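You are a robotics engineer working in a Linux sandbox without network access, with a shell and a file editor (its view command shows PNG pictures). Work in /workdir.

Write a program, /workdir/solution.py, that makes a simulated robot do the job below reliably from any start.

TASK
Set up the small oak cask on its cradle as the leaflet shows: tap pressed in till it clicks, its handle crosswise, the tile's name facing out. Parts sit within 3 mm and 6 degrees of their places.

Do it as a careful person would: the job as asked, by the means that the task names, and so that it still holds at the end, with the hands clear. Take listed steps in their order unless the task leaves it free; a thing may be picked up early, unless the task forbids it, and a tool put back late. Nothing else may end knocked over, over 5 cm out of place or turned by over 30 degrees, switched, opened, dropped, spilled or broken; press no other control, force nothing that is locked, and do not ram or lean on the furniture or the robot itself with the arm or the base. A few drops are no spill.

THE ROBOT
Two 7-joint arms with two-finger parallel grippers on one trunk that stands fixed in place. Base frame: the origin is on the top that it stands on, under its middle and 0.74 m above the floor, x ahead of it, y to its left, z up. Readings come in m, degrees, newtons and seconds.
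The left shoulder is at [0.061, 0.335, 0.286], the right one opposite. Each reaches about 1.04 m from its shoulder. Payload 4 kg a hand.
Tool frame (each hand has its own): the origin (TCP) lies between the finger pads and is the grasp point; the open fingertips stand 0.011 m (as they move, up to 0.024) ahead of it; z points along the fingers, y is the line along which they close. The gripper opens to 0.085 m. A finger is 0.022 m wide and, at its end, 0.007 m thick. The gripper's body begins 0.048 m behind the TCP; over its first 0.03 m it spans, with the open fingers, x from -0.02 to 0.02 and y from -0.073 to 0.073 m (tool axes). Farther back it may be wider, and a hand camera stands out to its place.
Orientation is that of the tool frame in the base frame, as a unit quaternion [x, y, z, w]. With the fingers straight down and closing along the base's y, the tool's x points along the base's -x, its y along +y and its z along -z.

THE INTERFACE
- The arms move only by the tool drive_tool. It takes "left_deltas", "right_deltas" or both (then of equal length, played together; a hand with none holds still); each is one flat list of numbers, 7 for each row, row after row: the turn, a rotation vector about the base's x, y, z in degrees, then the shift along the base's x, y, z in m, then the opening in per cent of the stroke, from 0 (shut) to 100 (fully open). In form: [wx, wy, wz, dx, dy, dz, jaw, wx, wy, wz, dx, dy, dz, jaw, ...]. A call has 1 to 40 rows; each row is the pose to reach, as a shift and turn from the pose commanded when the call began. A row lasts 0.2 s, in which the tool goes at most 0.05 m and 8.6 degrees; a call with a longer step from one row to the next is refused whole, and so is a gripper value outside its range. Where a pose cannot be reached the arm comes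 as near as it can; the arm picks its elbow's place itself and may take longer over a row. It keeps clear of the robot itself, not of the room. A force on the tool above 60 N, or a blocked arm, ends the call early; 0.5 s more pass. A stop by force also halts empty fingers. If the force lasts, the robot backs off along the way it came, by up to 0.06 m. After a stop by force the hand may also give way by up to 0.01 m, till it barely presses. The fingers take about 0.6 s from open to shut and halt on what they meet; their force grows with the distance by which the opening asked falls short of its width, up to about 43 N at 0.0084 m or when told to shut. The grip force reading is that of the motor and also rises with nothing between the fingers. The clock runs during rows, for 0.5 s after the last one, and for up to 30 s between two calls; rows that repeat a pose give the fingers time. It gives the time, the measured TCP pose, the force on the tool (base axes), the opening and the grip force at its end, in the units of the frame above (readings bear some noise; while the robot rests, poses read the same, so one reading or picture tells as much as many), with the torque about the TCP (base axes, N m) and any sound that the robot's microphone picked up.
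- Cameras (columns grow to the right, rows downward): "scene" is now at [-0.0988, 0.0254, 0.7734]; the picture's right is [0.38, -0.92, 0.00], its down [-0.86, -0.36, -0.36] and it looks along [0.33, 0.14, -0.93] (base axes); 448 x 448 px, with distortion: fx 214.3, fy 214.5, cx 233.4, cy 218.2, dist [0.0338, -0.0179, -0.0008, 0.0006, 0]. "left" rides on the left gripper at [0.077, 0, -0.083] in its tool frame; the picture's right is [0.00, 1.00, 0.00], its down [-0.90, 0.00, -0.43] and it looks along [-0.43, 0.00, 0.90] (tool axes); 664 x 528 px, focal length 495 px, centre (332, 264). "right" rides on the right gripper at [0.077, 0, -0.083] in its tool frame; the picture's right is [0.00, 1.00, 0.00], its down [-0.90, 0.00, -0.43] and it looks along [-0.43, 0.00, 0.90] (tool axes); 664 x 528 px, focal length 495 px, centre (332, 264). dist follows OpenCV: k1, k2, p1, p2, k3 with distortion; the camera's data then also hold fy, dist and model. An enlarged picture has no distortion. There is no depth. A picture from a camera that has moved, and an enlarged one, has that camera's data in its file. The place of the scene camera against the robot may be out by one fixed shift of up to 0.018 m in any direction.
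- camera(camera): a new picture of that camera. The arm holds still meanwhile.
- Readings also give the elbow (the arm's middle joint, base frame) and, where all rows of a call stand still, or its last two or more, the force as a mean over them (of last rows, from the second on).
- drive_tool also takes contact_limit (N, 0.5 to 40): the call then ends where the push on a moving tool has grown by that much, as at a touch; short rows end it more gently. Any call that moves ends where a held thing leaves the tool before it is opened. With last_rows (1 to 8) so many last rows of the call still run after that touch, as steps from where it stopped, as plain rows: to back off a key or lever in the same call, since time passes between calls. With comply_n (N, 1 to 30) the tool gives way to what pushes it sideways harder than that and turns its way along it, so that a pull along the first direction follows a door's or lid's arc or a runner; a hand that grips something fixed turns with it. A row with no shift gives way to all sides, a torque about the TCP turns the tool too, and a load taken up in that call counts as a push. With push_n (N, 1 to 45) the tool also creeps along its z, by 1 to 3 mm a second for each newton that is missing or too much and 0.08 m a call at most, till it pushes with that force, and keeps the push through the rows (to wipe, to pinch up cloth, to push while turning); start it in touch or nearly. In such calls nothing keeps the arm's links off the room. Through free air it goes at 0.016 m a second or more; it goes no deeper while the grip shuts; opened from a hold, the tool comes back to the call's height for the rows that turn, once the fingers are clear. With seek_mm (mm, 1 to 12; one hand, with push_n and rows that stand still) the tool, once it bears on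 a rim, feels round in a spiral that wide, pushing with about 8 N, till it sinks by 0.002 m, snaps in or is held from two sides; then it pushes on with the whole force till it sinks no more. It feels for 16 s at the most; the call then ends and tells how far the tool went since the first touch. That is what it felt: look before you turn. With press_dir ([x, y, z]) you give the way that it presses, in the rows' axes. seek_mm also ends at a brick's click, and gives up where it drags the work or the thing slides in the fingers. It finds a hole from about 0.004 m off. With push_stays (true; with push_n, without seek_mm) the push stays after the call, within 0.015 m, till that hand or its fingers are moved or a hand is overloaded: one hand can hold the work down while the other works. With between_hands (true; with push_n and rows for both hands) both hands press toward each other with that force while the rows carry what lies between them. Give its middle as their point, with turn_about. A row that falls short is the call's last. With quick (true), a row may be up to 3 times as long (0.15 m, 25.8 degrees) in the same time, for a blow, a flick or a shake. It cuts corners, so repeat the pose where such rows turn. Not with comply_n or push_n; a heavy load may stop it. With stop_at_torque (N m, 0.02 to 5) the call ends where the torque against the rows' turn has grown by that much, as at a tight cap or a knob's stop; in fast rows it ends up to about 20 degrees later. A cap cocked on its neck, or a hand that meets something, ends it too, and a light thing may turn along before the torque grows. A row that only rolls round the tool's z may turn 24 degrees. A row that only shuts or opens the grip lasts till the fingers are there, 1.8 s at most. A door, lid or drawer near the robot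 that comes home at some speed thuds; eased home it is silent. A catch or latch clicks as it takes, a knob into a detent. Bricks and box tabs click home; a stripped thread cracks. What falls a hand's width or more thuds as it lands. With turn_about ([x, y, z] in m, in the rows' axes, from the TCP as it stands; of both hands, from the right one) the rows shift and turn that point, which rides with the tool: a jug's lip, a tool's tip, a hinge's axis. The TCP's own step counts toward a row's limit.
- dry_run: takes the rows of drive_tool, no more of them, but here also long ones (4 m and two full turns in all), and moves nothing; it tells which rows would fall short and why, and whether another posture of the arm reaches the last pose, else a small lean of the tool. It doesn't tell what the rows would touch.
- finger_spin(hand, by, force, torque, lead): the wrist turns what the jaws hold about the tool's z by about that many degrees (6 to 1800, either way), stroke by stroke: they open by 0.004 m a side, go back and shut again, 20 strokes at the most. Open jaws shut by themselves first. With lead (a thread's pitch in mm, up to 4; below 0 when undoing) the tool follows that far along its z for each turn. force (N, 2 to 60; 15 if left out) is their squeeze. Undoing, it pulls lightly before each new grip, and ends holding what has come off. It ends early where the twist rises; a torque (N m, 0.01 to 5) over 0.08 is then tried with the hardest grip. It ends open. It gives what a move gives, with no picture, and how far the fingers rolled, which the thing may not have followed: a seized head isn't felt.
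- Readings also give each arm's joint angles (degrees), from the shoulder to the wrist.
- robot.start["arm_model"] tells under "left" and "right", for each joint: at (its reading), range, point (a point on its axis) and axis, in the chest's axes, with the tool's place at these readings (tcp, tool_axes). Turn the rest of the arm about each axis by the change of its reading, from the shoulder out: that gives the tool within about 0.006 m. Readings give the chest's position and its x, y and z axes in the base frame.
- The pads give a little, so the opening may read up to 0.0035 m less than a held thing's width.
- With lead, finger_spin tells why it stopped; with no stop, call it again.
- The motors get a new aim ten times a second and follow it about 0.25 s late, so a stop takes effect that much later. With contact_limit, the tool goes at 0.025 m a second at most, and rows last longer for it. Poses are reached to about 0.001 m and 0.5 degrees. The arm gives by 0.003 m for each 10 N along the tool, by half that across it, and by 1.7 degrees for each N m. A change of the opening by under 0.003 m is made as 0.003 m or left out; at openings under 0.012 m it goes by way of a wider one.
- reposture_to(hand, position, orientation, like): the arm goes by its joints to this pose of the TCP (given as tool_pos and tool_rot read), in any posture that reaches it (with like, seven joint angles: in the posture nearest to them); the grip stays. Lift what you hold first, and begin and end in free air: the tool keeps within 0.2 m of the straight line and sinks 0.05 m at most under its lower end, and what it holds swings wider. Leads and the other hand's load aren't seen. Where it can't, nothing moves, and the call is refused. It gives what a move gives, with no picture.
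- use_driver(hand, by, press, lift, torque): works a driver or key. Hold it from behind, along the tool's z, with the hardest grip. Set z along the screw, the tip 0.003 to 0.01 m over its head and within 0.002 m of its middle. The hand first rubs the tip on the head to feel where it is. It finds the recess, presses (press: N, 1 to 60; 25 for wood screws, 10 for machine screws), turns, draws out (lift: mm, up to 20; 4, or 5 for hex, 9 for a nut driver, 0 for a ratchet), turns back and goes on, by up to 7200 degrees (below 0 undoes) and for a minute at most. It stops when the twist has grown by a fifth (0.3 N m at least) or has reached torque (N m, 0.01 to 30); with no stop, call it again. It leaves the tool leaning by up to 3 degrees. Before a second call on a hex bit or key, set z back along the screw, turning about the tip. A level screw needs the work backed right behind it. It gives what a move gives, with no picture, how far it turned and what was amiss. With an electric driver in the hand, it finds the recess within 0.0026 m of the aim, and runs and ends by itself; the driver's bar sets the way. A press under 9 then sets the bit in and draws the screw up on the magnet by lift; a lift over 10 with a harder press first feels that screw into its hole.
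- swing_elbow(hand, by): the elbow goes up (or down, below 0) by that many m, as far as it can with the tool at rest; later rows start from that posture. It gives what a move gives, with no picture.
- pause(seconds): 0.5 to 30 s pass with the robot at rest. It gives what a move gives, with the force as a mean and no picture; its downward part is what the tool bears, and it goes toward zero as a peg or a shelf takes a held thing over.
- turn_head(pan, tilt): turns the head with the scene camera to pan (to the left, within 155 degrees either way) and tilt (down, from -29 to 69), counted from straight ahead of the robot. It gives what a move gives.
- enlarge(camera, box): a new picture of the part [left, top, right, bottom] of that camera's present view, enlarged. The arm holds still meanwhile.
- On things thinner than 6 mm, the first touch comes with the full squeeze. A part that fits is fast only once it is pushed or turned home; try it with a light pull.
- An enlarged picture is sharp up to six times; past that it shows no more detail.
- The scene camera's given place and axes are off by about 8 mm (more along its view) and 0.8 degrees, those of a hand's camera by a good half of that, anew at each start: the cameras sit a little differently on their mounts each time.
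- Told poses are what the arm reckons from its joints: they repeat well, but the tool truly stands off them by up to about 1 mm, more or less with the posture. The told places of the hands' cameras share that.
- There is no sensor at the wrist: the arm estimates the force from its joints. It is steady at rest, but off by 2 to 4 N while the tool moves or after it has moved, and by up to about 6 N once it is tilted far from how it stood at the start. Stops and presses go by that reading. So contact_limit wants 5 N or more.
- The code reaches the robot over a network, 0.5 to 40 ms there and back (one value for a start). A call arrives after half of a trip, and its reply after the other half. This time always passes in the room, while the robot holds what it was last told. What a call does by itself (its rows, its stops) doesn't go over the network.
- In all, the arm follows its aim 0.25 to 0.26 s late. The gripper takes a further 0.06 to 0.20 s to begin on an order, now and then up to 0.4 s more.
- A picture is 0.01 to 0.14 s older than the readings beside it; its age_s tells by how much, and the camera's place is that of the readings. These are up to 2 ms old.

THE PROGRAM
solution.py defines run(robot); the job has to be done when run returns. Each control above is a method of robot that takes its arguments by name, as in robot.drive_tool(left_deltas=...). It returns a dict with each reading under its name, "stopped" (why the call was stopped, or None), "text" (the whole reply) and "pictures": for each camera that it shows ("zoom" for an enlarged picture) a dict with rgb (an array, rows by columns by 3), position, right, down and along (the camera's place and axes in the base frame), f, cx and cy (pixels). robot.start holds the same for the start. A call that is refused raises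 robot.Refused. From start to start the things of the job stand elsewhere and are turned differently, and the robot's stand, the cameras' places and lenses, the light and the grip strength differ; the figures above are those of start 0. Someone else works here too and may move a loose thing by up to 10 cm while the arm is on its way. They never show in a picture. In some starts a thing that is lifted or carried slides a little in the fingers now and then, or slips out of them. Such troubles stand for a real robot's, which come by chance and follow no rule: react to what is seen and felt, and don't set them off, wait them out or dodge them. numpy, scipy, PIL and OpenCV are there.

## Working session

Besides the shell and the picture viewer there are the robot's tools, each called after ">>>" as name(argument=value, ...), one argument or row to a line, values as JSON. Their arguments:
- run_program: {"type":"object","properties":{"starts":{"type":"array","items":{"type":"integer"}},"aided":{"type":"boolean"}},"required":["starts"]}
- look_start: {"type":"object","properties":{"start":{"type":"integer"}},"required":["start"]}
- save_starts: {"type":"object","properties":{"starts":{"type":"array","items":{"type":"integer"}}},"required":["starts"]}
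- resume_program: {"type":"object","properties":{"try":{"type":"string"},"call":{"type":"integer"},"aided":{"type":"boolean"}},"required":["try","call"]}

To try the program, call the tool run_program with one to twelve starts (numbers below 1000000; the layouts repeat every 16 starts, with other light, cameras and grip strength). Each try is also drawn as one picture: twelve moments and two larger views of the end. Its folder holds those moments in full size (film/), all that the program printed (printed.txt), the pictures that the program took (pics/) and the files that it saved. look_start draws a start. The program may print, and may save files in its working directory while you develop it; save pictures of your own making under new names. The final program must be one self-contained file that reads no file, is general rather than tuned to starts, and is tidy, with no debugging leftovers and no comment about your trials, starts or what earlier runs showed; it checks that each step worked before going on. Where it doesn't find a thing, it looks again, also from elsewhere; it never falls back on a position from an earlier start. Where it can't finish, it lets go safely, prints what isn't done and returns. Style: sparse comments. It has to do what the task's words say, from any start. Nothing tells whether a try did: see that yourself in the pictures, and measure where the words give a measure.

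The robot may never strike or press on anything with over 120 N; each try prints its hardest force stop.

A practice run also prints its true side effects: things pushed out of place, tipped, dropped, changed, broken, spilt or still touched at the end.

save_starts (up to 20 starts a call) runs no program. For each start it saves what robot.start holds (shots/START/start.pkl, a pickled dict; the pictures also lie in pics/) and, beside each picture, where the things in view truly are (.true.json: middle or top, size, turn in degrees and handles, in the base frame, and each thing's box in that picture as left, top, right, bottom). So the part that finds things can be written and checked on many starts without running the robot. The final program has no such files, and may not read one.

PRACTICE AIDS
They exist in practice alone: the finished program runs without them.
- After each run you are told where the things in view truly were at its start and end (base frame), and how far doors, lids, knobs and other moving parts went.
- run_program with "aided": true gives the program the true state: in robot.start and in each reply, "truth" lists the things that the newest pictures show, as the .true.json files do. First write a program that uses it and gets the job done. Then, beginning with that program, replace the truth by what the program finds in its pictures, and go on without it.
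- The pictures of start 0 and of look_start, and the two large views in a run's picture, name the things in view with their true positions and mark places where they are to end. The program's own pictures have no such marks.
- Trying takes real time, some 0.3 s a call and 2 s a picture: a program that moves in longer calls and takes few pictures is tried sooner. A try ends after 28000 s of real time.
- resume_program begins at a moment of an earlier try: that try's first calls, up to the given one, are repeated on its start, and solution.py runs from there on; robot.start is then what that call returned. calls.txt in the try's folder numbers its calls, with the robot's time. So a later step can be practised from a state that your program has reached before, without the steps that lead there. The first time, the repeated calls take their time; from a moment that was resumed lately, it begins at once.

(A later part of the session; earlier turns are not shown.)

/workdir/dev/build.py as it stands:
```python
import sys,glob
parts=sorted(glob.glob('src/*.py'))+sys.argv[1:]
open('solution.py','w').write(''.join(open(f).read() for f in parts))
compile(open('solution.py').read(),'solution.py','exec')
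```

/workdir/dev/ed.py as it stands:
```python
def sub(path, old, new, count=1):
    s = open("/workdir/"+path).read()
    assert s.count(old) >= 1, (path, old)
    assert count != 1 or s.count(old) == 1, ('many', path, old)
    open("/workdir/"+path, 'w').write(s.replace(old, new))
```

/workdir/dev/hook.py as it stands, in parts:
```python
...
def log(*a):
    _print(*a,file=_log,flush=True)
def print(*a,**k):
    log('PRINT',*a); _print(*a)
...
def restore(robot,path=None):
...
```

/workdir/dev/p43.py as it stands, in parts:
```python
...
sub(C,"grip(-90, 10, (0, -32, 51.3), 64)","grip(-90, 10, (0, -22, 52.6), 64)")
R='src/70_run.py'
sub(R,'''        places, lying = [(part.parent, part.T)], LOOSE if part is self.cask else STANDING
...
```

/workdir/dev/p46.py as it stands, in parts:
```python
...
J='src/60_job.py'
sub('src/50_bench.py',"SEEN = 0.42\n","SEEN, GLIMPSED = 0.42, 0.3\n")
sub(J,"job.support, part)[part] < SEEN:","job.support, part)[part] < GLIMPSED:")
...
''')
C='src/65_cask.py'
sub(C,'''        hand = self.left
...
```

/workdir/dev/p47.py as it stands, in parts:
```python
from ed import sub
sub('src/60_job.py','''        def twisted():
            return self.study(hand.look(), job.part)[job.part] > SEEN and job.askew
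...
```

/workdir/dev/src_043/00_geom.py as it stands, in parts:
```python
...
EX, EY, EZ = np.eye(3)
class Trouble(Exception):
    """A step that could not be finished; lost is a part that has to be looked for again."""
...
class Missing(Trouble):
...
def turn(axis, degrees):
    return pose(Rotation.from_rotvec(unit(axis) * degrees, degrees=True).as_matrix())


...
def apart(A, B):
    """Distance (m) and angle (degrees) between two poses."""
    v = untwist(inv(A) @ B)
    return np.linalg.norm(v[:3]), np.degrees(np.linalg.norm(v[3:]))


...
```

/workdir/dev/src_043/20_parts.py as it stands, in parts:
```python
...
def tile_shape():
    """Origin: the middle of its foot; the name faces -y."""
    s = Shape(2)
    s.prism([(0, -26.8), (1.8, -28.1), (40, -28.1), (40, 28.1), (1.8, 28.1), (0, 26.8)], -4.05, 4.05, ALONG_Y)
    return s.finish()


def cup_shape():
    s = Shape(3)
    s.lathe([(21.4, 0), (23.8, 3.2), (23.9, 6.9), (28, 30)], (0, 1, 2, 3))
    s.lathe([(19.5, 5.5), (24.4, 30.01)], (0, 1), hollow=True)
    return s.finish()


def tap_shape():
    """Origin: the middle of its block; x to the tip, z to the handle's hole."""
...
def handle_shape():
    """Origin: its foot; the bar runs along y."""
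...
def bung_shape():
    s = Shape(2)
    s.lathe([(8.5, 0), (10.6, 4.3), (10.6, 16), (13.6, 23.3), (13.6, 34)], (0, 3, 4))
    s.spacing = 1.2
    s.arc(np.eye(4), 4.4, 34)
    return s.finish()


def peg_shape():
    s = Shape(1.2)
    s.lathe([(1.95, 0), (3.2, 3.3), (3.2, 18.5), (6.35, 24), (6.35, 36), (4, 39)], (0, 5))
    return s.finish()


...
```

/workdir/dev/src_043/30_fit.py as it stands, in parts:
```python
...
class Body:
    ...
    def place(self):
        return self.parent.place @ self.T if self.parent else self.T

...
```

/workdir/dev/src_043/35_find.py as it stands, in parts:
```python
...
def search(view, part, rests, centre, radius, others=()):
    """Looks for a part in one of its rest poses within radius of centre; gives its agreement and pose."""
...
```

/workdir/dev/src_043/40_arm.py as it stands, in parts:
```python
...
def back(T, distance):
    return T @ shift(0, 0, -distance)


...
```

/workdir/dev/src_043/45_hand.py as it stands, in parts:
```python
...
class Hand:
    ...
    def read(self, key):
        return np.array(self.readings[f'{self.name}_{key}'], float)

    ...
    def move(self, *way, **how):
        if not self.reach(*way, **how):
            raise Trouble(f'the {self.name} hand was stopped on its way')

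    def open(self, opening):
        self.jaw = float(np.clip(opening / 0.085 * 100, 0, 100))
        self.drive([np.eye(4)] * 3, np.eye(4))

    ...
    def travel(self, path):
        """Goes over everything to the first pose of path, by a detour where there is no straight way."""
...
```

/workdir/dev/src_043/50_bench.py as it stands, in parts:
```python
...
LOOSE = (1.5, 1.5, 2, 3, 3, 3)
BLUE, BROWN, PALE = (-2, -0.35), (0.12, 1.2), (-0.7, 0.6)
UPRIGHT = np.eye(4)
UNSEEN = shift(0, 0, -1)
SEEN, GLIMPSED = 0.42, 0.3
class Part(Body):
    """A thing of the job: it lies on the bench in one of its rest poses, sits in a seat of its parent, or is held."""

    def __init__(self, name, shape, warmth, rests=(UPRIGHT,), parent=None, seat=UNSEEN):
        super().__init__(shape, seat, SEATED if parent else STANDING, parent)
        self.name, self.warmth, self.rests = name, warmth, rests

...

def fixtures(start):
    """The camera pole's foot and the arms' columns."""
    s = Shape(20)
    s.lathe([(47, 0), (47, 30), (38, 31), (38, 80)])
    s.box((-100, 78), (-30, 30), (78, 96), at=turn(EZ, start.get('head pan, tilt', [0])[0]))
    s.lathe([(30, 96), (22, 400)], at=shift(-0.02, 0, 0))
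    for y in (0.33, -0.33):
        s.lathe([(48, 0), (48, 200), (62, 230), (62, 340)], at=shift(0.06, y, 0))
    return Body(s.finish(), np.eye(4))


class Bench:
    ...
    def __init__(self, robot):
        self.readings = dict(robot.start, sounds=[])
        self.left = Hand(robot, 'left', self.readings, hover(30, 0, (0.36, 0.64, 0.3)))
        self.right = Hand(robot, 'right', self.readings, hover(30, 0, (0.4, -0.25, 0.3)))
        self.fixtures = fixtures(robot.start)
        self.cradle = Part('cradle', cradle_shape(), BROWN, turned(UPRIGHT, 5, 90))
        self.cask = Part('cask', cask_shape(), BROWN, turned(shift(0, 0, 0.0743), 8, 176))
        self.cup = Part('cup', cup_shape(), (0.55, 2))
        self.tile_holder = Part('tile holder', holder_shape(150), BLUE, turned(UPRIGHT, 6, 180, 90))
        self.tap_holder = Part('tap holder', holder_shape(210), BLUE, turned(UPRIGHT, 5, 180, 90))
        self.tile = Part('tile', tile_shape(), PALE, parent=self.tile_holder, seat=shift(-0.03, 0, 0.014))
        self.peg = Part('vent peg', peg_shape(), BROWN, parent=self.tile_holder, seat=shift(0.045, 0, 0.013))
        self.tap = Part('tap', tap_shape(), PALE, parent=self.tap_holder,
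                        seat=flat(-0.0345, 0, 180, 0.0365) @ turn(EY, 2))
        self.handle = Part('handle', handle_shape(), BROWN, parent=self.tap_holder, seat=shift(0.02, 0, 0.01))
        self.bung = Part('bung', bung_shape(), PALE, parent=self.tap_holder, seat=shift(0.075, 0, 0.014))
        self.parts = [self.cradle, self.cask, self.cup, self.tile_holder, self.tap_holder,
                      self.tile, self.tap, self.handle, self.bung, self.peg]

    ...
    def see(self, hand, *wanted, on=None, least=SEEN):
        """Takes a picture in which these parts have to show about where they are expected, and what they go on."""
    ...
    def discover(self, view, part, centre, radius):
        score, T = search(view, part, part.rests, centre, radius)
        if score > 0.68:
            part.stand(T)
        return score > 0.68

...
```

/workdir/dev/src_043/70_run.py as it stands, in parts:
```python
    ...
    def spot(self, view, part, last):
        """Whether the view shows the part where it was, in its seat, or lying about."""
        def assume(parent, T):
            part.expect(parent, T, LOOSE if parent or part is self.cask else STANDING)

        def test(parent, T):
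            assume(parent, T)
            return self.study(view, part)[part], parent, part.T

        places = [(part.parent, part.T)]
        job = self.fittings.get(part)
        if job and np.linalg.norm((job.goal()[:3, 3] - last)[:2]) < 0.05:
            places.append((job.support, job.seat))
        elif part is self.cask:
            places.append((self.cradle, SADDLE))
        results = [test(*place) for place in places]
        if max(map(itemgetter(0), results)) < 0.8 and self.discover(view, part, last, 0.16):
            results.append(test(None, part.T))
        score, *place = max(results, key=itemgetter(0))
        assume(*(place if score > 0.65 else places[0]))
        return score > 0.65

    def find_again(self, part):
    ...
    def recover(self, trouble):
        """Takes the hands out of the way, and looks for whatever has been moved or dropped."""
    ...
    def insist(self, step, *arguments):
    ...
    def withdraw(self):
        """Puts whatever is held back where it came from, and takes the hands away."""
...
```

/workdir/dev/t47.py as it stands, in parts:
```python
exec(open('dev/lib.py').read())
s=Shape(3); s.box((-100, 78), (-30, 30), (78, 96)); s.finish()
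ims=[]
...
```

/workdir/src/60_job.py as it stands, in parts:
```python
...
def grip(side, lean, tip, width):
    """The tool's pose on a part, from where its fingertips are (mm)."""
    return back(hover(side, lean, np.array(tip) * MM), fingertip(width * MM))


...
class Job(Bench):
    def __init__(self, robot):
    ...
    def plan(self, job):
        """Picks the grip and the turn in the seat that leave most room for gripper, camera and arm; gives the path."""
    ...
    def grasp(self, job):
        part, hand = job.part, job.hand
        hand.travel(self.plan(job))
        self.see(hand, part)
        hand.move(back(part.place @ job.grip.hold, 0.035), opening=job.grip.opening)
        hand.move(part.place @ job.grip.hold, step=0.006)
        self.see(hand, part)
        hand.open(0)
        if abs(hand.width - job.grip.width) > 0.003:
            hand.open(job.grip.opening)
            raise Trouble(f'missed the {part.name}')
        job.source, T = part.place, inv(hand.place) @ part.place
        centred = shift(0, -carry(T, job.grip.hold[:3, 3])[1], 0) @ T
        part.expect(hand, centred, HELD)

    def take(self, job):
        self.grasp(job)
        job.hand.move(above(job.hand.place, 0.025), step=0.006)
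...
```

View /workdir/dev/m.png

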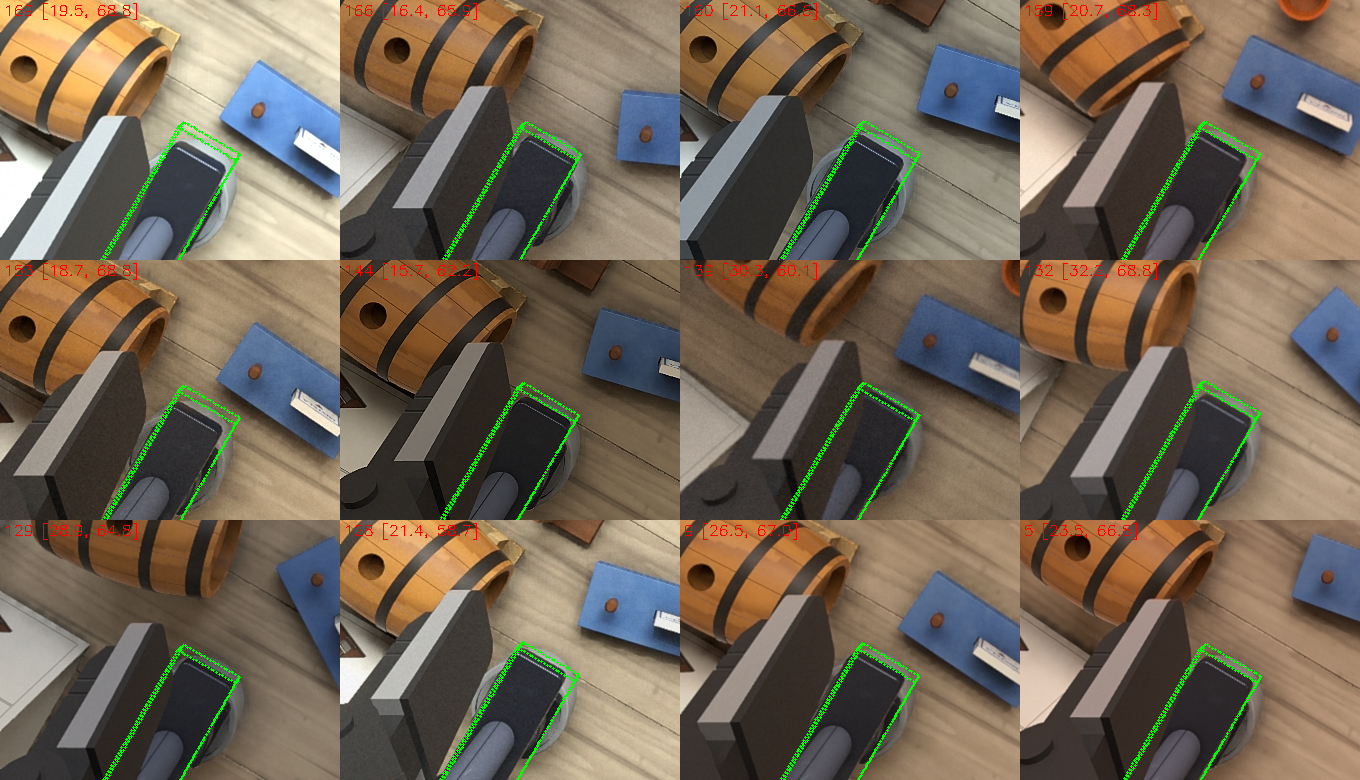

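```bash
cd /workdir && cat > dev/p48.py <<'EOF'
from ed import sub
sub('src/50_bench.py','''def fixtures(start):''','''def fixtures():''')
sub('src/50_bench.py','''(78, 96), at=turn(EZ, start.get('head pan, tilt', [0])[0]))''','''(78, 96))''')
sub('src/50_bench.py','fixtures(robot.start)','fixtures()')
sub('src/50_bench.py','''    def __init__(self, name, shape, warmth, rests=(UPRIGHT,), parent=None, seat=UNSEEN):''','''    def __init__(self, name, shape, warmth=None, rests=(), parent=None, seat=UNSEEN):''')
sub('src/50_bench.py','''Part('cup', cup_shape(), (0.55, 2))''','''Part('cup', cup_shape(), ORANGE, [UPRIGHT])''')
sub('src/50_bench.py','''BLUE, BROWN, PALE = (-2, -0.35), (0.12, 1.2), (-0.7, 0.6)''','''BLUE, BROWN, ORANGE = (-2, -0.35), (0.12, 1.2), (0.55, 2)''')
sub('src/50_bench.py','''tile_shape(), PALE, ''','''tile_shape(), ''')
sub('src/50_bench.py','''peg_shape(), BROWN, ''','''peg_shape(), ''')
sub('src/50_bench.py','''tap_shape(), PALE, parent=self.tap_holder,
                        seat=''','''tap_shape(), parent=self.tap_holder, seat=''')
sub('src/50_bench.py','''handle_shape(), BROWN, ''','''handle_shape(), ''')
sub('src/50_bench.py','''bung_shape(), PALE, ''','''bung_shape(), ''')
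sub('src/65_cask.py','''        if max(map(itemgetter(0), results)) < 0.8 and self.discover(view, part, last, 0.16):
            results.append(test(None, part.T))
        score, *place = max(results, key=itemgetter(0))
        assume(*(place if score > 0.65 else places[0]))
        return score > 0.65
''','''        if part.rests and max(map(itemgetter(0), results)) < 0.8 and self.discover(view, part, last, 0.16):
            results.append(test(None, part.T))
        score, *place = max(results, key=itemgetter(0))
        found = score > (SEEN if place[0] and not part.rests else 0.65)
        assume(*(place if found else places[0]))
        return found
''')
sub('src/60_job.py','''        hand.travel(self.plan(job))
        self.see(hand, part)
        hand.move(back(part.place @ job.grip.hold, 0.035), opening=job.grip.opening)
        hand.move(part.place @ job.grip.hold, step=0.006)
        self.see(hand, part)
        hand.open(0)
        if abs(hand.width - job.grip.width) > 0.003:
            hand.open(job.grip.opening)
            raise Trouble(f'missed the {part.name}')
''','''        hand.travel(self.plan(job))
        self.see(hand, part)
        try:
            hand.move(back(part.place @ job.grip.hold, 0.035), opening=job.grip.opening)
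            hand.move(part.place @ job.grip.hold, step=0.006)
            self.see(hand, part)
            hand.open(0)
            if abs(hand.width - job.grip.width) > 0.003:
                hand.open(job.grip.opening)
                raise Trouble(f'missed the {part.name}')
        except Trouble:
            for option in job.grips:
                option.cost += 8 * (apart(option.hold, job.grip.hold)[1] < 20)
            raise
''')
EOF
PYTHONPATH=dev python3 dev/p48.py && python3 dev/build.py dev/hook.py && cat dev/t15.py
```

```text
Traceback (most recent call last):
  File "/workdir/dev/p48.py", line 14, in <module>
    sub('src/65_cask.py','''        if max(map(itemgetter(0), results)) < 0.8 and self.discover(view, part, last, 0.16):
    ~~~^^^^^^^^^^^^^^^^^^^^^^^^^^^^^^^^^^^^^^^^^^^^^^^^^^^^^^^^^^^^^^^^^^^^^^^^^^^^^^^^^^^^^^^^^^^^^^^^^^^^^^^^^^^^^^^^^
  File "/workdir/dev/ed.py", line 3, in sub
    assert s.count(old) >= 1, (path, old)
           ^^^^^^^^^^^^^^^^^
AssertionError: ('src/65_cask.py', '        if max(map(itemgetter(0), results)) < 0.8 and self.discover(view, part, last, 0.16):\n            results.append(test(None, part.T))\n        score, *place = max(results, key=itemgetter(0))\n        assume(*(place if score > 0.65 else places[0]))\n        return score > 0.65\n')
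```

```bash
cd /workdir && python3 - <<'EOF'
s=open('dev/p48.py').read()
i=s.index("sub('src/65_cask.py'")
open('dev/p48b.py','w').write('from ed import sub\n'+s[i:].replace('src/65_cask.py','src/70_run.py'))
EOF
PYTHONPATH=dev python3 dev/p48b.py && python3 dev/build.py dev/hook.py && cat dev/t15.py && diff -r dev/src_043 src | grep -c '^[<>]'
```

```text
exec(open('dev/lib.py').read())
def mkjob(i):
    class R: pass
    r=R(); r.start=pickle.load(open(f'shots/{i}/start.pkl','rb')); T={}
    for f in glob.glob(f'shots/{i}/pics/*.true.json'):
        for t in json.load(open(f))['things']: T[t['name']]=t
    if i==11: T['tile holder']=dict(centre=[.133,-.044,0],yaw=96)
    j=Job(r)
    for n in ('cradle','cask','cup','tile_holder','tap_holder'): getattr(j,n).T=truthpose(n,T[NAMES[n]])
    return j
def raw(j,T,w,p):
    P,W=hull(w); P=carry(T,P); return '%.0f/%.0f'%tuple(j.clearance(P[m],(p,))*1e3 for m in (W>1,W==1))
def put(j,p):
    f=j.fittings[p]; p.expect(f.support,f.seat,SEATED)
if __name__=='__main__':
  for i in map(int,sys.argv[1:]):
    j=mkjob(i); out=[]
    for p in (j.tile,j.cup,j.cask,j.tap,j.handle,j.bung,j.peg):
        try:
            if p is j.cask:
                h,path=j.plan_cask(); out.append(f'cask {round(angle(h[:3,2],EY))} room {j.room_along(path[:3],0.024)*1e3:.0f} {j.room_along(path[2:4],0.024)*1e3:.0f} w {j.right.arm.follow(path)[1]:.0f}')
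            else:
                f=j.fittings[p]; r=j.plan(f); h=f.grip.hold
                out.append(f"{p.name[-4:]} {yaw_of(r[1]):.0f}>{yaw_of(r[5]):.0f} L{angle(h[:3,2],-EZ):.0f} R{np.degrees(np.arcsin(h[2,1])):.0f} {raw(j,r[1],f.grip.opening,p)} {raw(j,r[5],f.grip.opening,p)} w{f.hand.arm.follow(r)[1]:.0f}".replace(' R0','').replace(' R-0','').replace(' L0',''))
        except Trouble as e: out.append('!!'+str(e))
        if p is j.cask: p.expect(j.cradle,SADDLE,SEATED)
        else: put(j,p)
    print(i,' | '.join(out))
49
```

```bash
cd /workdir && time python3 dev/t15.py 0 1 2 3 4 5 6 7 8 9 10 11 12 13 14 15 | cut -c1-260
```

```text
0 tile 103>90 L15 8/29 8/6 w15 | cup 65>60 L15 14/21 15/30 w15 | cask 40 room 8 7 w 7 | tap 112>95 L25 R-15 1/21 5/4 w9 | ndle 17>-0 L15 15/21 21/2 w15 | bung 47>60 L15 11/30 8/30 w15 |  peg -167>180 13/22 6/29 w15
1 tile 58>90 L15 8/28 8/6 w15 | cup 62>60 16/30 17/18 w15 | cask 30 room 27 7 w 13 | tap 110>90 L20 6/20 29/21 w15 | ndle 110>90 13/30 17/16 w15 | bung 110>120 14/30 10/30 w15 |  peg 58>60 13/30 6/29 w15
2 tile 127>90 10/19 10/16 w15 | cup -98>-90 16/30 17/18 w15 | cask 30 room 18 7 w 11 | tap 111>90 L20 6/20 29/21 w15 | ndle 111>90 13/30 17/16 w15 | bung 111>120 14/30 10/30 w15 |  peg 7>-0 13/13 6/29 w15
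3 tile 73>90 10/30 10/16 w15 | cup 111>120 16/30 17/18 w15 | cask 30 room 8 7 w 13 | tap -84>-90 L30 5/15 27/20 w12 | ndle 96>90 L15 11/30 17/29 w12 | bung 66>60 L15 11/30 8/30 w15 |  peg 103>90 13/30 6/29 w15
4 tile 76>90 L15 8/30 8/6 w15 | cup 127>120 16/16 17/18 w15 | cask 30 room 30 7 w 13 | tap -73>-90 L30 5/15 27/20 w6 | ndle 107>90 13/30 17/16 w9 | bung 107>120 14/30 10/30 w15 |  peg 76>90 13/23 6/29 w15
5 tile 101>90 10/30 10/16 w8 | cup 68>60 16/25 17/18 w15 | cask 35 room 14 7 w 10 | tap -61>-90 L35 4/11 28/26 w-2 | ndle 119>90 L30 8/23 17/29 w3 | bung 29>30 L15 11/30 6/30 w15 |  peg 101>90 13/30 6/29 w15
6 tile 114>90 L15 8/12 8/6 w9 | cup 128>120 16/29 17/18 w15 | cask 30 room 26 7 w 6 | tap 61>90 L20 6/20 29/21 w0 | ndle 61>90 L10 12/30 17/26 w8 | bung 61>60 14/30 10/30 w15 |  peg 114>120 13/22 6/29 w9
7 tile 88>90 10/30 10/16 w10 | cup 69>60 16/30 17/18 w15 | cask 30 room 8 7 w 13 | tap 132>95 L25 R-15 1/21 5/4 w9 | ndle 37>-0 L15 15/21 21/2 w14 | bung 67>60 L15 11/30 8/30 w15 |  peg 118>120 13/27 6/29 w15
8 tile 74>90 L30 5/18 5/5 w15 | cup 106>120 16/30 17/18 w15 | cask 15 room 10 5 w 2 | tap 132>94 L21 R-15 2/22 7/1 w11 | ndle 128>90 L10 12/30 17/6 w3 | bung 38>30 L15 11/30 6/30 w15 |  peg 104>90 L15 11/21 5/26 w15
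9 tile 86>90 L15 8/18 8/6 w15 | cup -53>-60 16/28 17/18 w15 | cask 35 room 7 7 w 12 | tap 115>90 L15 7/23 29/17 w1 | ndle 115>90 13/30 17/16 w14 | bung -95>-90 14/30 11/30 w15 |  peg -4>-0 13/19 6/29 w15
10 tile 110>90 L30 5/18 5/5 w10 | cup 103>90 16/30 17/28 w15 | cask 30 room 18 7 w 14 | tap -55>-90 L40 3/6 29/29 w-2 | ndle -55>90 L15 11/30 17/29 w3 | bung 35>30 L15 11/30 6/30 w15 |  peg 80>90 L15 11/25 5/26 w15
11 tile 96>90 10/26 10/16 w10 | cup 96>90 16/20 17/28 w11 | cask 35 room 12 7 w 12 | tap -71>-90 L30 5/15 27/20 w14 | ndle 109>90 13/30 17/16 w8 | bung 109>120 14/30 10/30 w15 |  peg 156>150 13/15 6/29 w15
12 tile 115>90 L15 8/30 8/6 w8 | cup 124>120 16/30 17/18 w15 | cask 30 room 18 7 w 9 | tap 59>90 L20 6/20 29/21 w0 | ndle 59>90 13/30 17/16 w9 | bung 59>60 14/30 10/30 w15 |  peg 115>120 13/30 6/29 w8
13 tile 67>90 L15 8/21 8/6 w15 | cup 102>90 16/30 17/28 w15 | cask 30 room 8 7 w 6 | tap 95>90 L15 7/23 29/17 w1 | ndle 95>90 L10 12/30 17/26 w7 | bung 95>90 14/30 11/30 w12 |  peg 127>120 13/22 6/29 w15
14 tile 84>90 L15 8/15 8/6 w15 | cup -63>-60 16/28 17/18 w15 | cask 50 room 9 7 w 8 | tap -69>-90 L30 5/15 27/20 w-0 | ndle 111>90 L15 11/30 17/29 w5 | bung 51>60 L15 11/30 8/30 w15 |  peg 174>180 13/16 6/29 w15
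15 tile 95>90 10/23 10/16 w11 | cup 67>60 16/17 17/18 w11 | cask 55 room 4 4 w 8 | tap -110>-90 L30 5/15 27/20 w12 | ndle 70>90 13/30 17/16 w8 | bung 70>60 14/30 10/30 w15 |  peg -175>180 13/21 6/29 w15
real	1m24.752s
user	1m24.871s
sys	0m0.040s
```

```bash
cd /workdir && cat > dev/e43.py <<'EOF'

def run(robot):
    j=restore(robot,'/workdir/runs/043_start169/c190.pkl')
    j.recover(Missing(j.peg)); j.insist(j.fit_part,j.peg); j.insist(j.check_all); j.withdraw()
EOF
python3 dev/build.py dev/hook.py dev/e43.py; sed -n '188,192p' runs/043_start169/calls.txt | cut -c1-120
```

```text
188 372.3 s drive_tool
189 374.6 s drive_tool
190 374.6 s camera
191 377.3 s drive_tool
192 382.0 s reposture_to
```

>>> resume_program(
  try="043_start169",
  call=190,
)

```text
start 169: the program ran to its end; ended at 451 s after 38 calls; force stops 0; side effects: none; picture: runs/044_start169/film.png
truly, at the start (base frame, m): cask cradle middle [0.306, 0.152, 0.042], turned 90.0 degrees; name tile middle [0.113, -0.098, 0.034], turned 86.0 degrees; drip cup middle [0.36, -0.033, 0.015], turned 127.0 degrees; small oak cask middle [0.078, 0.157, 0.074], turned -178.0 degrees; tap handle middle [0.3, 0.492, 0.032], turned 115.0 degrees; cask bung middle [0.277, 0.542, 0.031], turned 115.0 degrees; wooden tap middle [0.334, 0.417, 0.028], turned -155.0 degrees; tap holder middle [0.308, 0.474, 0.012], turned 115.0 degrees; tile holder middle [0.115, -0.069, 0.012], turned 86.0 degrees; cask chock middle [0.078, 0.157, 0.02], turned 92.0 degrees
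truly, at the end (base frame, m): cask cradle middle [0.306, 0.152, 0.042], turned 90.0 degrees; name tile middle [0.374, 0.12, 0.034], turned 90.0 degrees; drip cup middle [0.286, 0.237, 0.027], turned 130.0 degrees; small oak cask middle [0.285, 0.119, 0.118], turned 180.0 degrees; tap handle middle [0.285, 0.236, 0.108], turned 89.0 degrees; cask bung middle [0.285, 0.119, 0.181], turned 120.0 degrees; vent peg middle [0.285, 0.12, 0.199], turned 90.0 degrees; wooden tap middle [0.285, 0.208, 0.084], turned 180.0 degrees; tap holder middle [0.308, 0.474, 0.012], turned 115.0 degrees; tile holder middle [0.115, -0.069, 0.012], turned 86.0 degrees
```

```bash
cd /workdir && cat dev/e14.py; python3 dev/build.py dev/hook.py dev/e14.py
```

```text
def run(robot):
    j=restore(robot)
    try:
        j.insist(j.seat_cask); j.inspect(j.cask)
    except Trouble as e: print(e); j.left.look()
```

>>> resume_program(
  try="035_start4",
  call=65,
)

```text
start 4: the program ran to its end; ended at 259 s after 45 calls; force stops 0; side effects: none; picture: runs/045_start4/film.png
truly, at the start (base frame, m): cask cradle middle [0.306, 0.202, 0.042], turned 90.0 degrees; name tile middle [0.15, -0.124, 0.034], turned 76.0 degrees; drip cup middle [0.272, -0.001, 0.015], turned 127.0 degrees; small oak cask middle [0.094, 0.163, 0.074], turned -166.0 degrees; tap handle middle [0.284, 0.478, 0.032], turned 107.0 degrees; cask bung middle [0.268, 0.531, 0.031], turned 107.0 degrees; wooden tap middle [0.308, 0.399, 0.028], turned -163.0 degrees; tap holder middle [0.289, 0.459, 0.012], turned 107.0 degrees; tile holder middle [0.157, -0.095, 0.012], turned 76.0 degrees; cask chock middle [0.094, 0.163, 0.02], turned 104.0 degrees
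truly, at the end (base frame, m): cask cradle middle [0.308, 0.203, 0.042], turned 90.0 degrees; name tile middle [0.375, 0.171, 0.034], turned 90.0 degrees; drip cup middle [0.286, 0.287, 0.027], turned 129.0 degrees; small oak cask middle [0.288, 0.182, 0.12], turned -176.0 degrees; tap handle middle [0.284, 0.478, 0.032], turned 107.0 degrees; cask bung middle [0.268, 0.531, 0.031], turned 107.0 degrees; vent peg middle [0.168, -0.052, 0.033], turned 76.0 degrees; wooden tap middle [0.308, 0.399, 0.028], turned -163.0 degrees; tile holder middle [0.157, -0.095, 0.012], turned 76.0 degrees; cask chock middle [0.095, 0.162, 0.02], turned 103.0 degrees; tap holder middle [0.289, 0.459, 0.012], turned 107.0 degrees
restoring 035_start4/c065.pkl 0.0
Trying again: the cask is not where it was expected.
Trying again: the cask does not sit right.
Trying again: the cask slid in the pinch.
Trying again: the cask does not sit right.
the cask slid in the pinch
```

>>> resume_program(
  try="035_start1",
  call=66,
)

```text
start 1: the program ran to its end; ended at 393 s after 96 calls; force stops 0; side effects: none; picture: runs/046_start1/film.png
truly, at the start (base frame, m): cask cradle middle [0.356, 0.202, 0.042], turned 90.0 degrees; name tile middle [0.147, -0.108, 0.034], turned 58.0 degrees; drip cup middle [0.377, -0.094, 0.015], turned 62.0 degrees; small oak cask middle [0.159, 0.125, 0.074], turned -167.0 degrees; tap handle middle [0.324, 0.578, 0.032], turned 110.0 degrees; cask bung middle [0.305, 0.629, 0.031], turned 110.0 degrees; vent peg middle [0.187, -0.045, 0.033], turned 58.0 degrees; wooden tap middle [0.352, 0.5, 0.028], turned -160.0 degrees; tap holder middle [0.33, 0.559, 0.012], turned 110.0 degrees; cask chock middle [0.159, 0.125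, 0.02], turned 103.0 degrees; tile holder middle [0.163, -0.083, 0.012], turned 58.0 degrees
truly, at the end (base frame, m): cask cradle middle [0.356, 0.203, 0.042], turned 90.0 degrees; name tile middle [0.424, 0.17, 0.034], turned 90.0 degrees; drip cup middle [0.336, 0.287, 0.027], turned 62.0 degrees; small oak cask middle [0.335, 0.169, 0.118], turned -180.0 degrees; tap handle middle [0.324, 0.578, 0.032], turned 110.0 degrees; cask bung middle [0.305, 0.629, 0.031], turned 110.0 degrees; vent peg middle [0.187, -0.045, 0.033], turned 58.0 degrees; wooden tap middle [0.352, 0.5, 0.028], turned -160.0 degrees; cask chock middle [0.176, 0.171, 0.02], turned 112.0 degrees; tile holder middle [0.163, -0.083, 0.012], turned 58.0 degrees
restoring 035_start1/c066.pkl 0.0
Trying again: the cask is not where it was expected.
Trying again: the cask slid in the pinch.
Trying again: the cask slid in the pinch.
Trying again: the cask slid in the pinch.
```

>>> resume_program(
  try="035_start7",
  call=65,
)

```text
start 7: the program ran to its end; ended at 192 s after 17 calls; force stops 0; side effects: none; picture: runs/047_start7/film.png
truly, at the start (base frame, m): cask cradle middle [0.256, 0.202, 0.042], turned 90.0 degrees; name tile middle [0.167, -0.083, 0.034], turned 88.0 degrees; drip cup middle [0.304, -0.044, 0.015], turned 69.0 degrees; small oak cask middle [0.053, 0.16, 0.074], turned -159.0 degrees; tap handle middle [0.198, 0.466, 0.032], turned 127.0 degrees; cask bung middle [0.165, 0.51, 0.031], turned 127.0 degrees; vent peg middle [0.169, -0.008, 0.033], turned 88.0 degrees; wooden tap middle [0.248, 0.4, 0.028], turned -143.0 degrees; tap holder middle [0.21, 0.45, 0.012], turned 127.0 degrees; tile holder middle [0.168, -0.053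, 0.012], turned 88.0 degrees
truly, at the end (base frame, m): cask cradle middle [0.256, 0.202, 0.042], turned 90.0 degrees; name tile middle [0.324, 0.17, 0.034], turned 90.0 degrees; drip cup middle [0.236, 0.287, 0.027], turned 66.0 degrees; small oak cask middle [0.095, 0.106, 0.068], turned -176.0 degrees; tap handle middle [0.198, 0.466, 0.032], turned 127.0 degrees; cask bung middle [0.165, 0.51, 0.031], turned 127.0 degrees; vent peg middle [0.169, -0.008, 0.033], turned 89.0 degrees; wooden tap middle [0.248, 0.4, 0.028], turned -143.0 degrees; cask chock middle [0.085, 0.198, 0.02], turned 91.0 degrees; tile holder middle [0.168, -0.053, 0.012], turned 89.0 degrees; tap holder middle [0.21, 0.45, 0.012], turned 127.0 degrees; cask leaflet middle [-0.174, 0.332, 0.133], turned 88.0 degrees
restoring 035_start7/c065.pkl 0.0
Trying again: the cask is not where it was expected.
lost the cask
```

```bash
cd /workdir && cut -c1-175 runs/045_start4/log.txt | sed 's/J \[.*\]//' | head -110; ls -d runs/03[5-8]* | tr '\n' ' '
```

```text
PRINT restoring 035_start4/c065.pkl 0.0
== seat_cask  65
== take_cask  65
== plan_cask  65
   slew 30
  66 drive r [283.  164.8 301.6] F [0.8, 0.3, 0.8] [0.8, -0.4, 0.8] w 22.8 g 0.0    
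  67 repos r [293.1  77.7 292.7] F [0.9, 0.3, 1.0] [0.9, 0.6, 1.4] w 22.8 g 0.0    
  68 repos l [344.1 335.9 297.6] F [0.9, 0.3, 1.0] [0.9, 0.6, 1.4] w 85.3 g 0.1    
  69 drive r [240.1  52.9 278.7] F [0.9, 0.2, 0.9] [2.0, -0.2, 1.8] w 22.8 g 0.0    
70 see r slack [0. 0. 0. 0. 0. 0.]
      cask 0.09 moved [0. 0. 0. 0. 0. 0.] 
!! TROUBLE in take_cask the cask is not where it was expected
!! TROUBLE in seat_cask the cask is not where it was expected
PRINT Trying again: the cask is not where it was expected.
== recover  70
  71 repos l [360.  640.5 300.1] F [-0.3, -2.1, 0.1] [2.0, -0.2, 1.8] w 85.3 g 0.1    
  72 repos r [ 400.3 -249.7  300.4] F [-0.3, -2.0, 0.1] [0.7, -0.8, -0.3] w 22.8 g 0.1    
== find_again cask 72
  73 repos r [189.2 167.1 311.6] F [-0.3, -1.9, 0.2] [1.8, -2.5, 1.0] w 22.8 g 0.1    
74 see r slack [0. 0. 0. 0. 0. 0.]
      cask 0.05 moved [0. 0. 0. 0. 0. 0.] 
74 see r slack [ 0.08  0.1  -0.69  0.   -0.22  0.  ]
      cradle 0.80 moved [ 2.49  1.91 -0.01 -0.04  0.   -0.03] 
      cask 0.94 moved [ 1.5  14.91  1.95  4.65 -0.33  0.16] seat [-1.   12.91  1.96  4.7  -0.33  0.19]
  75 repos r [ 399.8 -250.6  299.9] F [-0.4, -1.9, 0.1] [2.6, 0.5, 0.9] w 22.8 g 0.1    
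== seat_cask  75
!! TROUBLE in seat_cask the cask does not sit right
PRINT Trying again: the cask does not sit right.
== recover  75
== seat_cask  75
== take_cask  75
== plan_cask  75
   slew 30
  76 drive r [ 399.9 -250.2  299.8] F [-0.3, -2.0, 0.2] [2.2, 0.7, 1.0] w 22.8 g 0.0    
  77 repos r [295.1  80.  292.5] F [-0.3, -1.9, 0.2] [2.2, -1.1, 1.0] w 22.8 g 0.0    
  78 repos l [346.6 337.6 298.4] F [-0.6, 1.3, 1.0] [2.2, -1.1, 1.0] w 85.3 g 0.1    
  79 drive r [295.   65.3 235.7] F [-0.6, 1.3, 1.0] [2.1, -0.6, 3.6] w 22.8 g 0.0    
80 see r slack [-0.07 -0.12 -0.06  0.02 -0.   -0.01]
      cask 0.75 moved [-0.76 -0.44 -0.77  0.16  0.99  0.06] 
  81 drive r [295.3  65.3 158. ] F [-0.6, 1.3, 1.1] [-0.3, -1.6, 2.2] w 22.8 g 0.1    
82 see r slack [ 0.04  0.04  0.27 -0.02  0.   -0.  ]
      cask 0.81 moved [ 1.54 -0.7   0.34 -0.08  6.04 -0.35] 
  83 drive r [302.1  88.  159.5] F [-0.6, 1.3, 1.1] [1.2, -2.9, 3.4] w 22.8 g 0.0    
84 see r slack [-0.01 -0.05 -0.19  0.01  0.01 -0.  ]
      cask 0.71 moved [-1.19  0.41  0.01  0.04  2.8   0.43] 
  85 drive r [302.   89.5 161.5] F [-0.6, 1.3, 1.2] [2.1, -0.1, 5.9] w 11.6 g 48.8    
== carry_cask  85
  86 drive r [310.6 118.1 244.4] F [-0.7, 1.3, 1.1] [1.8, 0.0, -5.7] w 9.6 g 49.0    
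  87 drive r [303.   87.6 160.1] F [-0.6, 1.2, 1.1] [1.9, -2.6, 4.2] w 9.6 g 48.9    
!! TROUBLE in carry_cask the cask slid in the pinch
  88 drive r [303.4  87.1 160.3] F [-0.6, 1.2, 1.0] [1.5, -2.9, 3.7] w 24.0 g 0.1    
  89 drive r [304.   57.2 157.9] F [-0.7, 1.2, 1.1] [0.2, -0.4, 2.2] w 24.0 g 0.1    
!! TROUBLE in seat_cask the cask slid in the pinch
PRINT Trying again: the cask slid in the pinch.
== recover  89
  90 repos l [359.9 639.8 299.5] F [1.5, -2.5, 0.4] [0.2, -0.3, 2.3] w 85.3 g 0.0    
  91 drive r [304.2  57.3 290.1] F [1.5, -2.6, 0.0] [1.4, -0.9, 1.5] w 24.0 g 0.1    
  92 repos r [ 400.1 -250.3  299.9] F [1.5, -2.6, 0.0] [2.7, 1.1, 1.2] w 24.0 g 0.1    
== find_again cask 92
  93 repos r [252.7 182.6 311.7] F [1.5, -2.6, 0.0] [1.6, -1.0, 1.0] w 24.0 g 0.1    
94 see r slack [-0.22  0.18 -0.01 -0.04 -0.05  0.  ]
      cask 0.86 moved [ 1.11 -1.36  0.18 -2.99 -3.71  1.62] 
94 see r slack [-0.    0.   -0.53  0.02 -0.22 -0.  ]
      cradle 0.89 moved [ 0.01 -0.18 -0.   -0.04  0.    0.1 ] 
      cask 0.95 moved [ 0.26 11.41  1.95  2.09 -0.23  2.36] seat [ 0.26 11.5   1.96  2.13 -0.23  2.26]
  95 repos r [ 400.1 -250.2  300.6] F [1.5, -2.5, 0.0] [3.0, 0.4, 0.4] w 24.0 g 0.1    
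== seat_cask  95
!! TROUBLE in seat_cask the cask does not sit right
PRINT Trying again: the cask does not sit right.
== recover  95
== seat_cask  95
== take_cask  95
== plan_cask  95
   slew 30
  96 drive r [ 400.1 -250.   300.4] F [1.4, -2.5, 0.1] [3.0, 0.4, 0.4] w 24.0 g 0.0    
  97 repos r [295.9  80.2 292.4] F [1.5, -2.4, 0.1] [0.3, 0.1, 2.0] w 24.0 g 0.1    
  98 repos l [346.4 337.4 297.5] F [0.1, 0.4, 0.8] [0.4, 0.3, 2.0] w 85.3 g 0.1    
  99 drive r [300.   65.8 240.3] F [0.0, 0.5, 0.7] [1.5, -0.9, 3.5] w 24.0 g 0.0    
100 see r slack [-0.01 -0.08 -0.2   0.02  0.02 -0.01]
      cask 0.72 moved [-1.28  0.28 -0.06  0.34  1.42  0.04] 
  101 drive r [299.9  66.6 163.7] F [0.0, 0.4, 0.7] [0.6, -1.6, 2.1] w 24.0 g 0.0    
102 see r slack [ 0.   -0.01  0.28 -0.01 -0.   -0.01]
      cask 0.81 moved [ 1.43 -1.03  0.02 -0.27  5.76 -0.34] 
  103 drive r [305.7  89.1 164.2] F [0.1, 0.5, 0.7] [-0.7, -3.9, 2.9] w 24.0 g 0.0    
104 see r slack [-0.01 -0.04 -0.16  0.01  0.   -0.  ]
      cask 0.67 moved [-0.98  0.38 -0.03 -0.13 -0.    0.4 ] 
  105 drive r [305.9  90.5 166.4] F [0.1, 0.5, 0.7] [0.8, -0.2, 5.1] w 10.8 g 48.6    
== carry_cask  105
  106 drive r [310.5 121.4 248.9] F [0.1, 0.6, 0.7] [1.3, 0.3, -5.0] w 9.6 g 48.7    
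  107 drive r [306.6  88.1 165.2] F [0.0, 0.5, 0.6] [0.9, -2.8, 2.6] w 9.6 g 48.6    
!! TROUBLE in carry_cask the cask slid in the pinch
  108 drive r [306.9  87.6 165.3] F [0.1, 0.4, 0.5] [1.7, -2.8, 2.4] w 24.0 g 0.1    
  109 drive r [307.5  57.  164.3] F [0.1, 0.4, 0.6] [1.2, -0.5, 3.9] w 24.0 g 0.1    
!! TROUBLE in seat_cask the cask slid in the pinch
PRINT the cask slid in the pinch
runs/035_start0 runs/035_start1 runs/035_start11 runs/035_start12 runs/035_start14 runs/035_start15 runs/035_start2 runs/035_start4 runs/035_start5 runs/035_start7 runs/035_start8 runs/035_start9 runs/036_start128 runs/036_start129 runs/036_start130 runs/036_start131 runs/036_start132 runs/036_start133 runs/036_start134 runs/036_start135 runs/036_start136 runs/036_start137 runs/036_start138 runs/036_start139 runs/037_start135 runs/038_start140 runs/038_start141 runs/038_start142 runs/038_start143 runs/038_start144 runs/038_start145 runs/038_start146 runs/038_start147 runs/038_start148 runs/038_start149 runs/038_start150 runs/038_start151 
```

```bash
cd /workdir && python3 - <<'EOF'
import glob,re
for f in sorted(glob.glob('runs/03[6-9]*/log.txt')+glob.glob('runs/04[3-7]*/log.txt')):
    L=open(f).read().split('\n'); out=[]
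    for i,l in enumerate(L):
        if l.startswith('== carry_cask'):
            w=[re.search(r' w (\S+) g (\S+)',x) for x in L[i-1:i+14]]
            w=[m.group(1) for m in w if m and float(m.group(2))>10]
            out.append(' '.join(w[:5])+(' SLID' if any('slid' in x for x in L[i:i+5]) else ''))
    if out: print(f[5:8],f.split('start')[1][:-8],' || '.join(out),end=' ; ')
EOF
echo; cut -c1-175 runs/046_start1/log.txt | sed 's/J \[.*\]//' | grep -v "repos\|^==" | awk '/see|cask|w (9|1[0-2]|8|7)\./' | head -70
```

```text
036 128 9.9 9.7 9.7 9.7 9.7 ; 036 129 10.1 9.7 9.7 9.7 9.7 ; 036 130 10.0 9.5 9.5 9.5 9.5 ; 036 131 10.0 9.6 9.6 9.6 9.6 ; 036 132 9.9 9.5 9.5 9.5 9.5 ; 036 133 9.9 9.6 8.3 8.3 8.0 ; 036 134 10.0 9.5 9.5 9.5 9.2 ; 036 135 10.1 9.5 9.5 9.5 9.5 ; 036 136 9.9 9.6 9.6 9.6 9.6 ; 036 137 9.9 9.6 9.6 9.6 9.3 ; 036 138 10.1 9.7 9.7 9.7 9.7 ; 036 139 10.0 9.5 9.5 9.5 9.5 ; 038 140 10.1 9.7 9.7 9.4 9.4 ; 038 141 10.0 9.6 9.6 9.6 9.2 ; 038 142 10.4 10.0 10.0 9.6 9.6 ; 038 143 9.9 9.7 9.7 9.7 9.7 ; 038 145 10.0 9.5 8.0 7.5 7.5 ; 038 146 10.0 9.7 8.1 7.6 7.6 ; 038 147 9.9 9.5 9.5 9.5 9.5 ; 038 148 10.0 9.7 9.7 9.2 9.2 ; 038 149 10.1 10.1 9.5 9.5 9.5 ; 038 150 10.0 9.6 9.6 9.6 9.6 ; 038 151 10.0 9.6 9.2 8.9 8.9 ; 039 152 10.1 9.7 9.7 9.7 9.7 ; 039 153 10.1 9.7 9.7 9.7 9.7 ; 039 154 10.0 9.6 9.6 9.6 9.6 ; 039 155 10.0 9.6 9.6 9.6 9.6 ; 039 156 10.1 9.5 9.5 9.5 9.5 ; 039 157 9.9 9.5 9.5 9.1 9.1 ; 039 158 10.1 10.1 10.1 9.6 9.6 ; 039 159 9.9 9.9 8.1 8.1 7.5 ; 039 160 9.9 9.5 9.5 9.5 9.5 ; 039 161 9.9 9.7 9.7 9.7 9.7 ; 039 162 10.1 9.5 9.5 9.5 9.5 ; 039 163 9.9 9.7 9.7 9.7 9.7 ; 043 164 10.0 9.6 9.6 9.6 9.2 ; 043 165 10.1 9.7 9.7 9.7 9.4 ; 043 166 9.9 9.6 9.6 9.6 9.6 ; 043 167 10.1 9.5 9.5 9.5 9.5 ; 043 168 10.0 9.6 9.6 9.6 9.6 ; 043 169 10.0 9.6 9.6 9.6 9.6 ; 043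 170 10.0 7.6 7.2 SLID || 10.0 9.6 8.8 8.4 8.4 ; 043 171 10.1 10.1 9.7 9.7 9.7 ; 043 172 9.9 9.6 9.6 9.3 9.3 ; 043 173 10.0 9.6 9.6 9.6 9.6 ; 043 174 10.4 10.0 10.0 9.6 9.6 ; 043 175 9.9 9.6 9.6 9.6 9.6 ; 045 4 11.6 9.6 9.6 SLID || 10.8 9.6 9.6 SLID ; 046 1 12.2 11.0 10.6 SLID || 12.2 11.0 10.6 SLID || 10.3 9.1 9.1 SLID || 10.3 9.9 9.5 9.5 9.5 ; 
71 see r slack [0. 0. 0. 0. 0. 0.]
      cask 0.15 moved [0. 0. 0. 0. 0. 0.] 
!! TROUBLE in take_cask the cask is not where it was expected
!! TROUBLE in seat_cask the cask is not where it was expected
PRINT Trying again: the cask is not where it was expected.
76 see r slack [0. 0. 0. 0. 0. 0.]
      cask 0.11 moved [0. 0. 0. 0. 0. 0.] 
76 see r slack [-0.    0.03 -0.27 -0.01 -0.03 -0.  ]
      cask 0.16 moved [ 0.74 -0.05 -0.   -0.   -0.   -0.01] seat [0. 0. 0. 0. 0. 0.]
76 see r slack [-0.03  0.    0.08 -0.   -0.01  0.  ]
      cask 0.83 moved [-0.05 -0.16  0.9  -1.05 -1.41  0.02] 
82 see r slack [ 0.03  0.08  0.05 -0.01  0.    0.01]
      cask 0.73 moved [0.58 0.23 0.38 0.18 0.42 0.02] 
84 see r slack [-0.02  0.    0.07 -0.   -0.01 -0.  ]
      cask 0.80 moved [ 0.38 -0.23 -0.26 -0.16  0.39 -0.33] 
86 see r slack [-0.    0.02 -0.08  0.    0.   -0.  ]
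      cask 0.87 moved [-0.37  0.37 -0.04  0.04  0.96  0.17] 
  87 drive r [215.5  43.8 127.3] F [-0.1, 0.0, -1.9] [-2.7, 0.8, 4.4] w 12.2 g 56.4    
  88 drive r [201.6  73.7 207.6] F [0.0, 0.0, -1.9] [-1.9, -1.1, -4.4] w 11.0 g 57.6    
  89 drive r [216.2  43.  126.4] F [0.0, -0.1, -1.8] [-1.0, 1.2, 1.5] w 10.6 g 57.3    
!! TROUBLE in carry_cask the cask slid in the pinch
!! TROUBLE in seat_cask the cask slid in the pinch
PRINT Trying again: the cask slid in the pinch.
96 see r slack [ 0.4   0.59  0.09 -0.14  0.09 -0.  ]
      cask 0.87 moved [ 4.42  0.65  1.07 -2.83  1.02 -2.25] 
96 see r slack [-0.01 -0.01  0.08 -0.04  0.02 -0.  ]
      cask 0.12 moved [-0.24 -0.33  0.    0.   -0.   -0.09] seat [0. 0. 0. 0. 0. 0.]
102 see r slack [ 0.03  0.16  0.17 -0.03 -0.02  0.02]
      cask 0.76 moved [ 1.44  0.24  0.31  0.18 -5.    0.09] 
104 see r slack [-0.02  0.05  0.1  -0.01 -0.01  0.  ]
      cask 0.81 moved [ 0.7  -0.13 -0.14 -0.12  0.26 -0.29] 
106 see r slack [-0.02  0.05 -0.05 -0.    0.   -0.  ]
      cask 0.87 moved [-0.09  0.46 -0.22 -0.05  2.1   0.19] 
  107 drive r [213.7  47.5 132.3] F [0.3, 0.6, -1.3] [-1.7, 1.0, 3.8] w 12.2 g 57.3    
  108 drive r [198.2  79.8 211. ] F [0.3, 0.7, -1.2] [-1.7, 0.5, -4.9] w 11.0 g 56.2    
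  109 drive r [213.9  46.5 132.1] F [0.3, 0.6, -1.2] [-2.7, -1.4, 4.0] w 10.6 g 56.9    
!! TROUBLE in carry_cask the cask slid in the pinch
!! TROUBLE in seat_cask the cask slid in the pinch
PRINT Trying again: the cask slid in the pinch.
116 see r slack [ 0.99  0.51  0.16 -0.13  0.23 -0.01]
      cask 0.87 moved [ 5.44  4.27  1.98 -6.32  0.2  -3.9 ] 
116 see r slack [ 0.01  0.    0.07 -0.03  0.01  0.  ]
      cask 0.18 moved [ 0.06  0.23  0.    0.   -0.    0.05] seat [0. 0. 0. 0. 0. 0.]
122 see r slack [ 0.01  0.34 -0.08 -0.04  0.01  0.03]
      cask 0.64 moved [ 0.79  2.1  -0.11  0.15 -1.25  0.26] 
124 see r slack [ 0.02  0.04  0.23 -0.02  0.   -0.  ]
      cask 0.79 moved [ 1.37 -0.64  0.31 -0.07  4.78 -0.58] 
126 see r slack [ 0.01  0.04 -0.01 -0.    0.01 -0.  ]
      cask 0.86 moved [0.1  0.27 0.12 0.06 6.11 0.16] 
  127 drive r [215.1  59.8 141.6] F [-0.3, -0.8, -0.8] [-1.5, -0.1, 0.7] w 10.3 g 56.8    
  128 drive r [208.  100.7 216.2] F [-0.3, -1.0, -0.7] [-1.6, 0.2, -4.4] w 9.1 g 56.8    
  129 drive r [215.6  58.5 140.9] F [-0.4, -1.0, -0.7] [-1.2, -1.4, 3.5] w 9.1 g 56.8    
!! TROUBLE in carry_cask the cask slid in the pinch
!! TROUBLE in seat_cask the cask slid in the pinch
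PRINT Trying again: the cask slid in the pinch.
136 see r slack [ 0.42  1.02 -0.01 -0.25  0.1  -0.  ]
      cask 0.89 moved [ 6.8   0.4   0.96 -2.82 -2.61 -3.66] 
136 see r slack [-0.01 -0.01  0.19 -0.05  0.02 -0.  ]
      cask 0.17 moved [-0.17 -0.4   0.    0.   -0.01 -0.  ] seat [0. 0. 0. 0. 0. 0.]
142 see r slack [-0.04  0.23 -0.   -0.03 -0.01  0.02]
      cask 0.78 moved [ 0.85  1.33 -0.71  0.32 -3.36  0.3 ] 
144 see r slack [ 0.01  0.05  0.08 -0.01  0.    0.  ]
      cask 0.74 moved [ 0.6  -0.05  0.14 -0.28  1.96 -0.16] 
146 see r slack [ 0.04  0.09  0.03 -0.01  0.01  0.  ]
      cask 0.78 moved [ 0.43  0.35  0.39 -0.45  0.86 -0.17] 
  147 drive r [218.8  67.7 145.8] F [-0.3, -0.9, -1.7] [-1.9, 2.2, 1.5] w 10.3 g 56.5    
  148 drive r [210.3 111.  217.6] F [-0.4, -1.0, -1.8] [-2.0, -0.2, -4.3] w 9.9 g 56.5    
  149 drive r [343.3 136.3 244.6] F [-0.4, -1.0, -1.7] [-2.2, 0.8, -4.1] w 9.5 g 56.6    
150 see l slack [ 0.03  0.04 -0.11 -0.02 -0.   -0.01]
      cask 0.91 moved [ 2.7   3.05  3.88  1.66 -0.79 -4.37] inhand [37.22 60.97 75.32]
```

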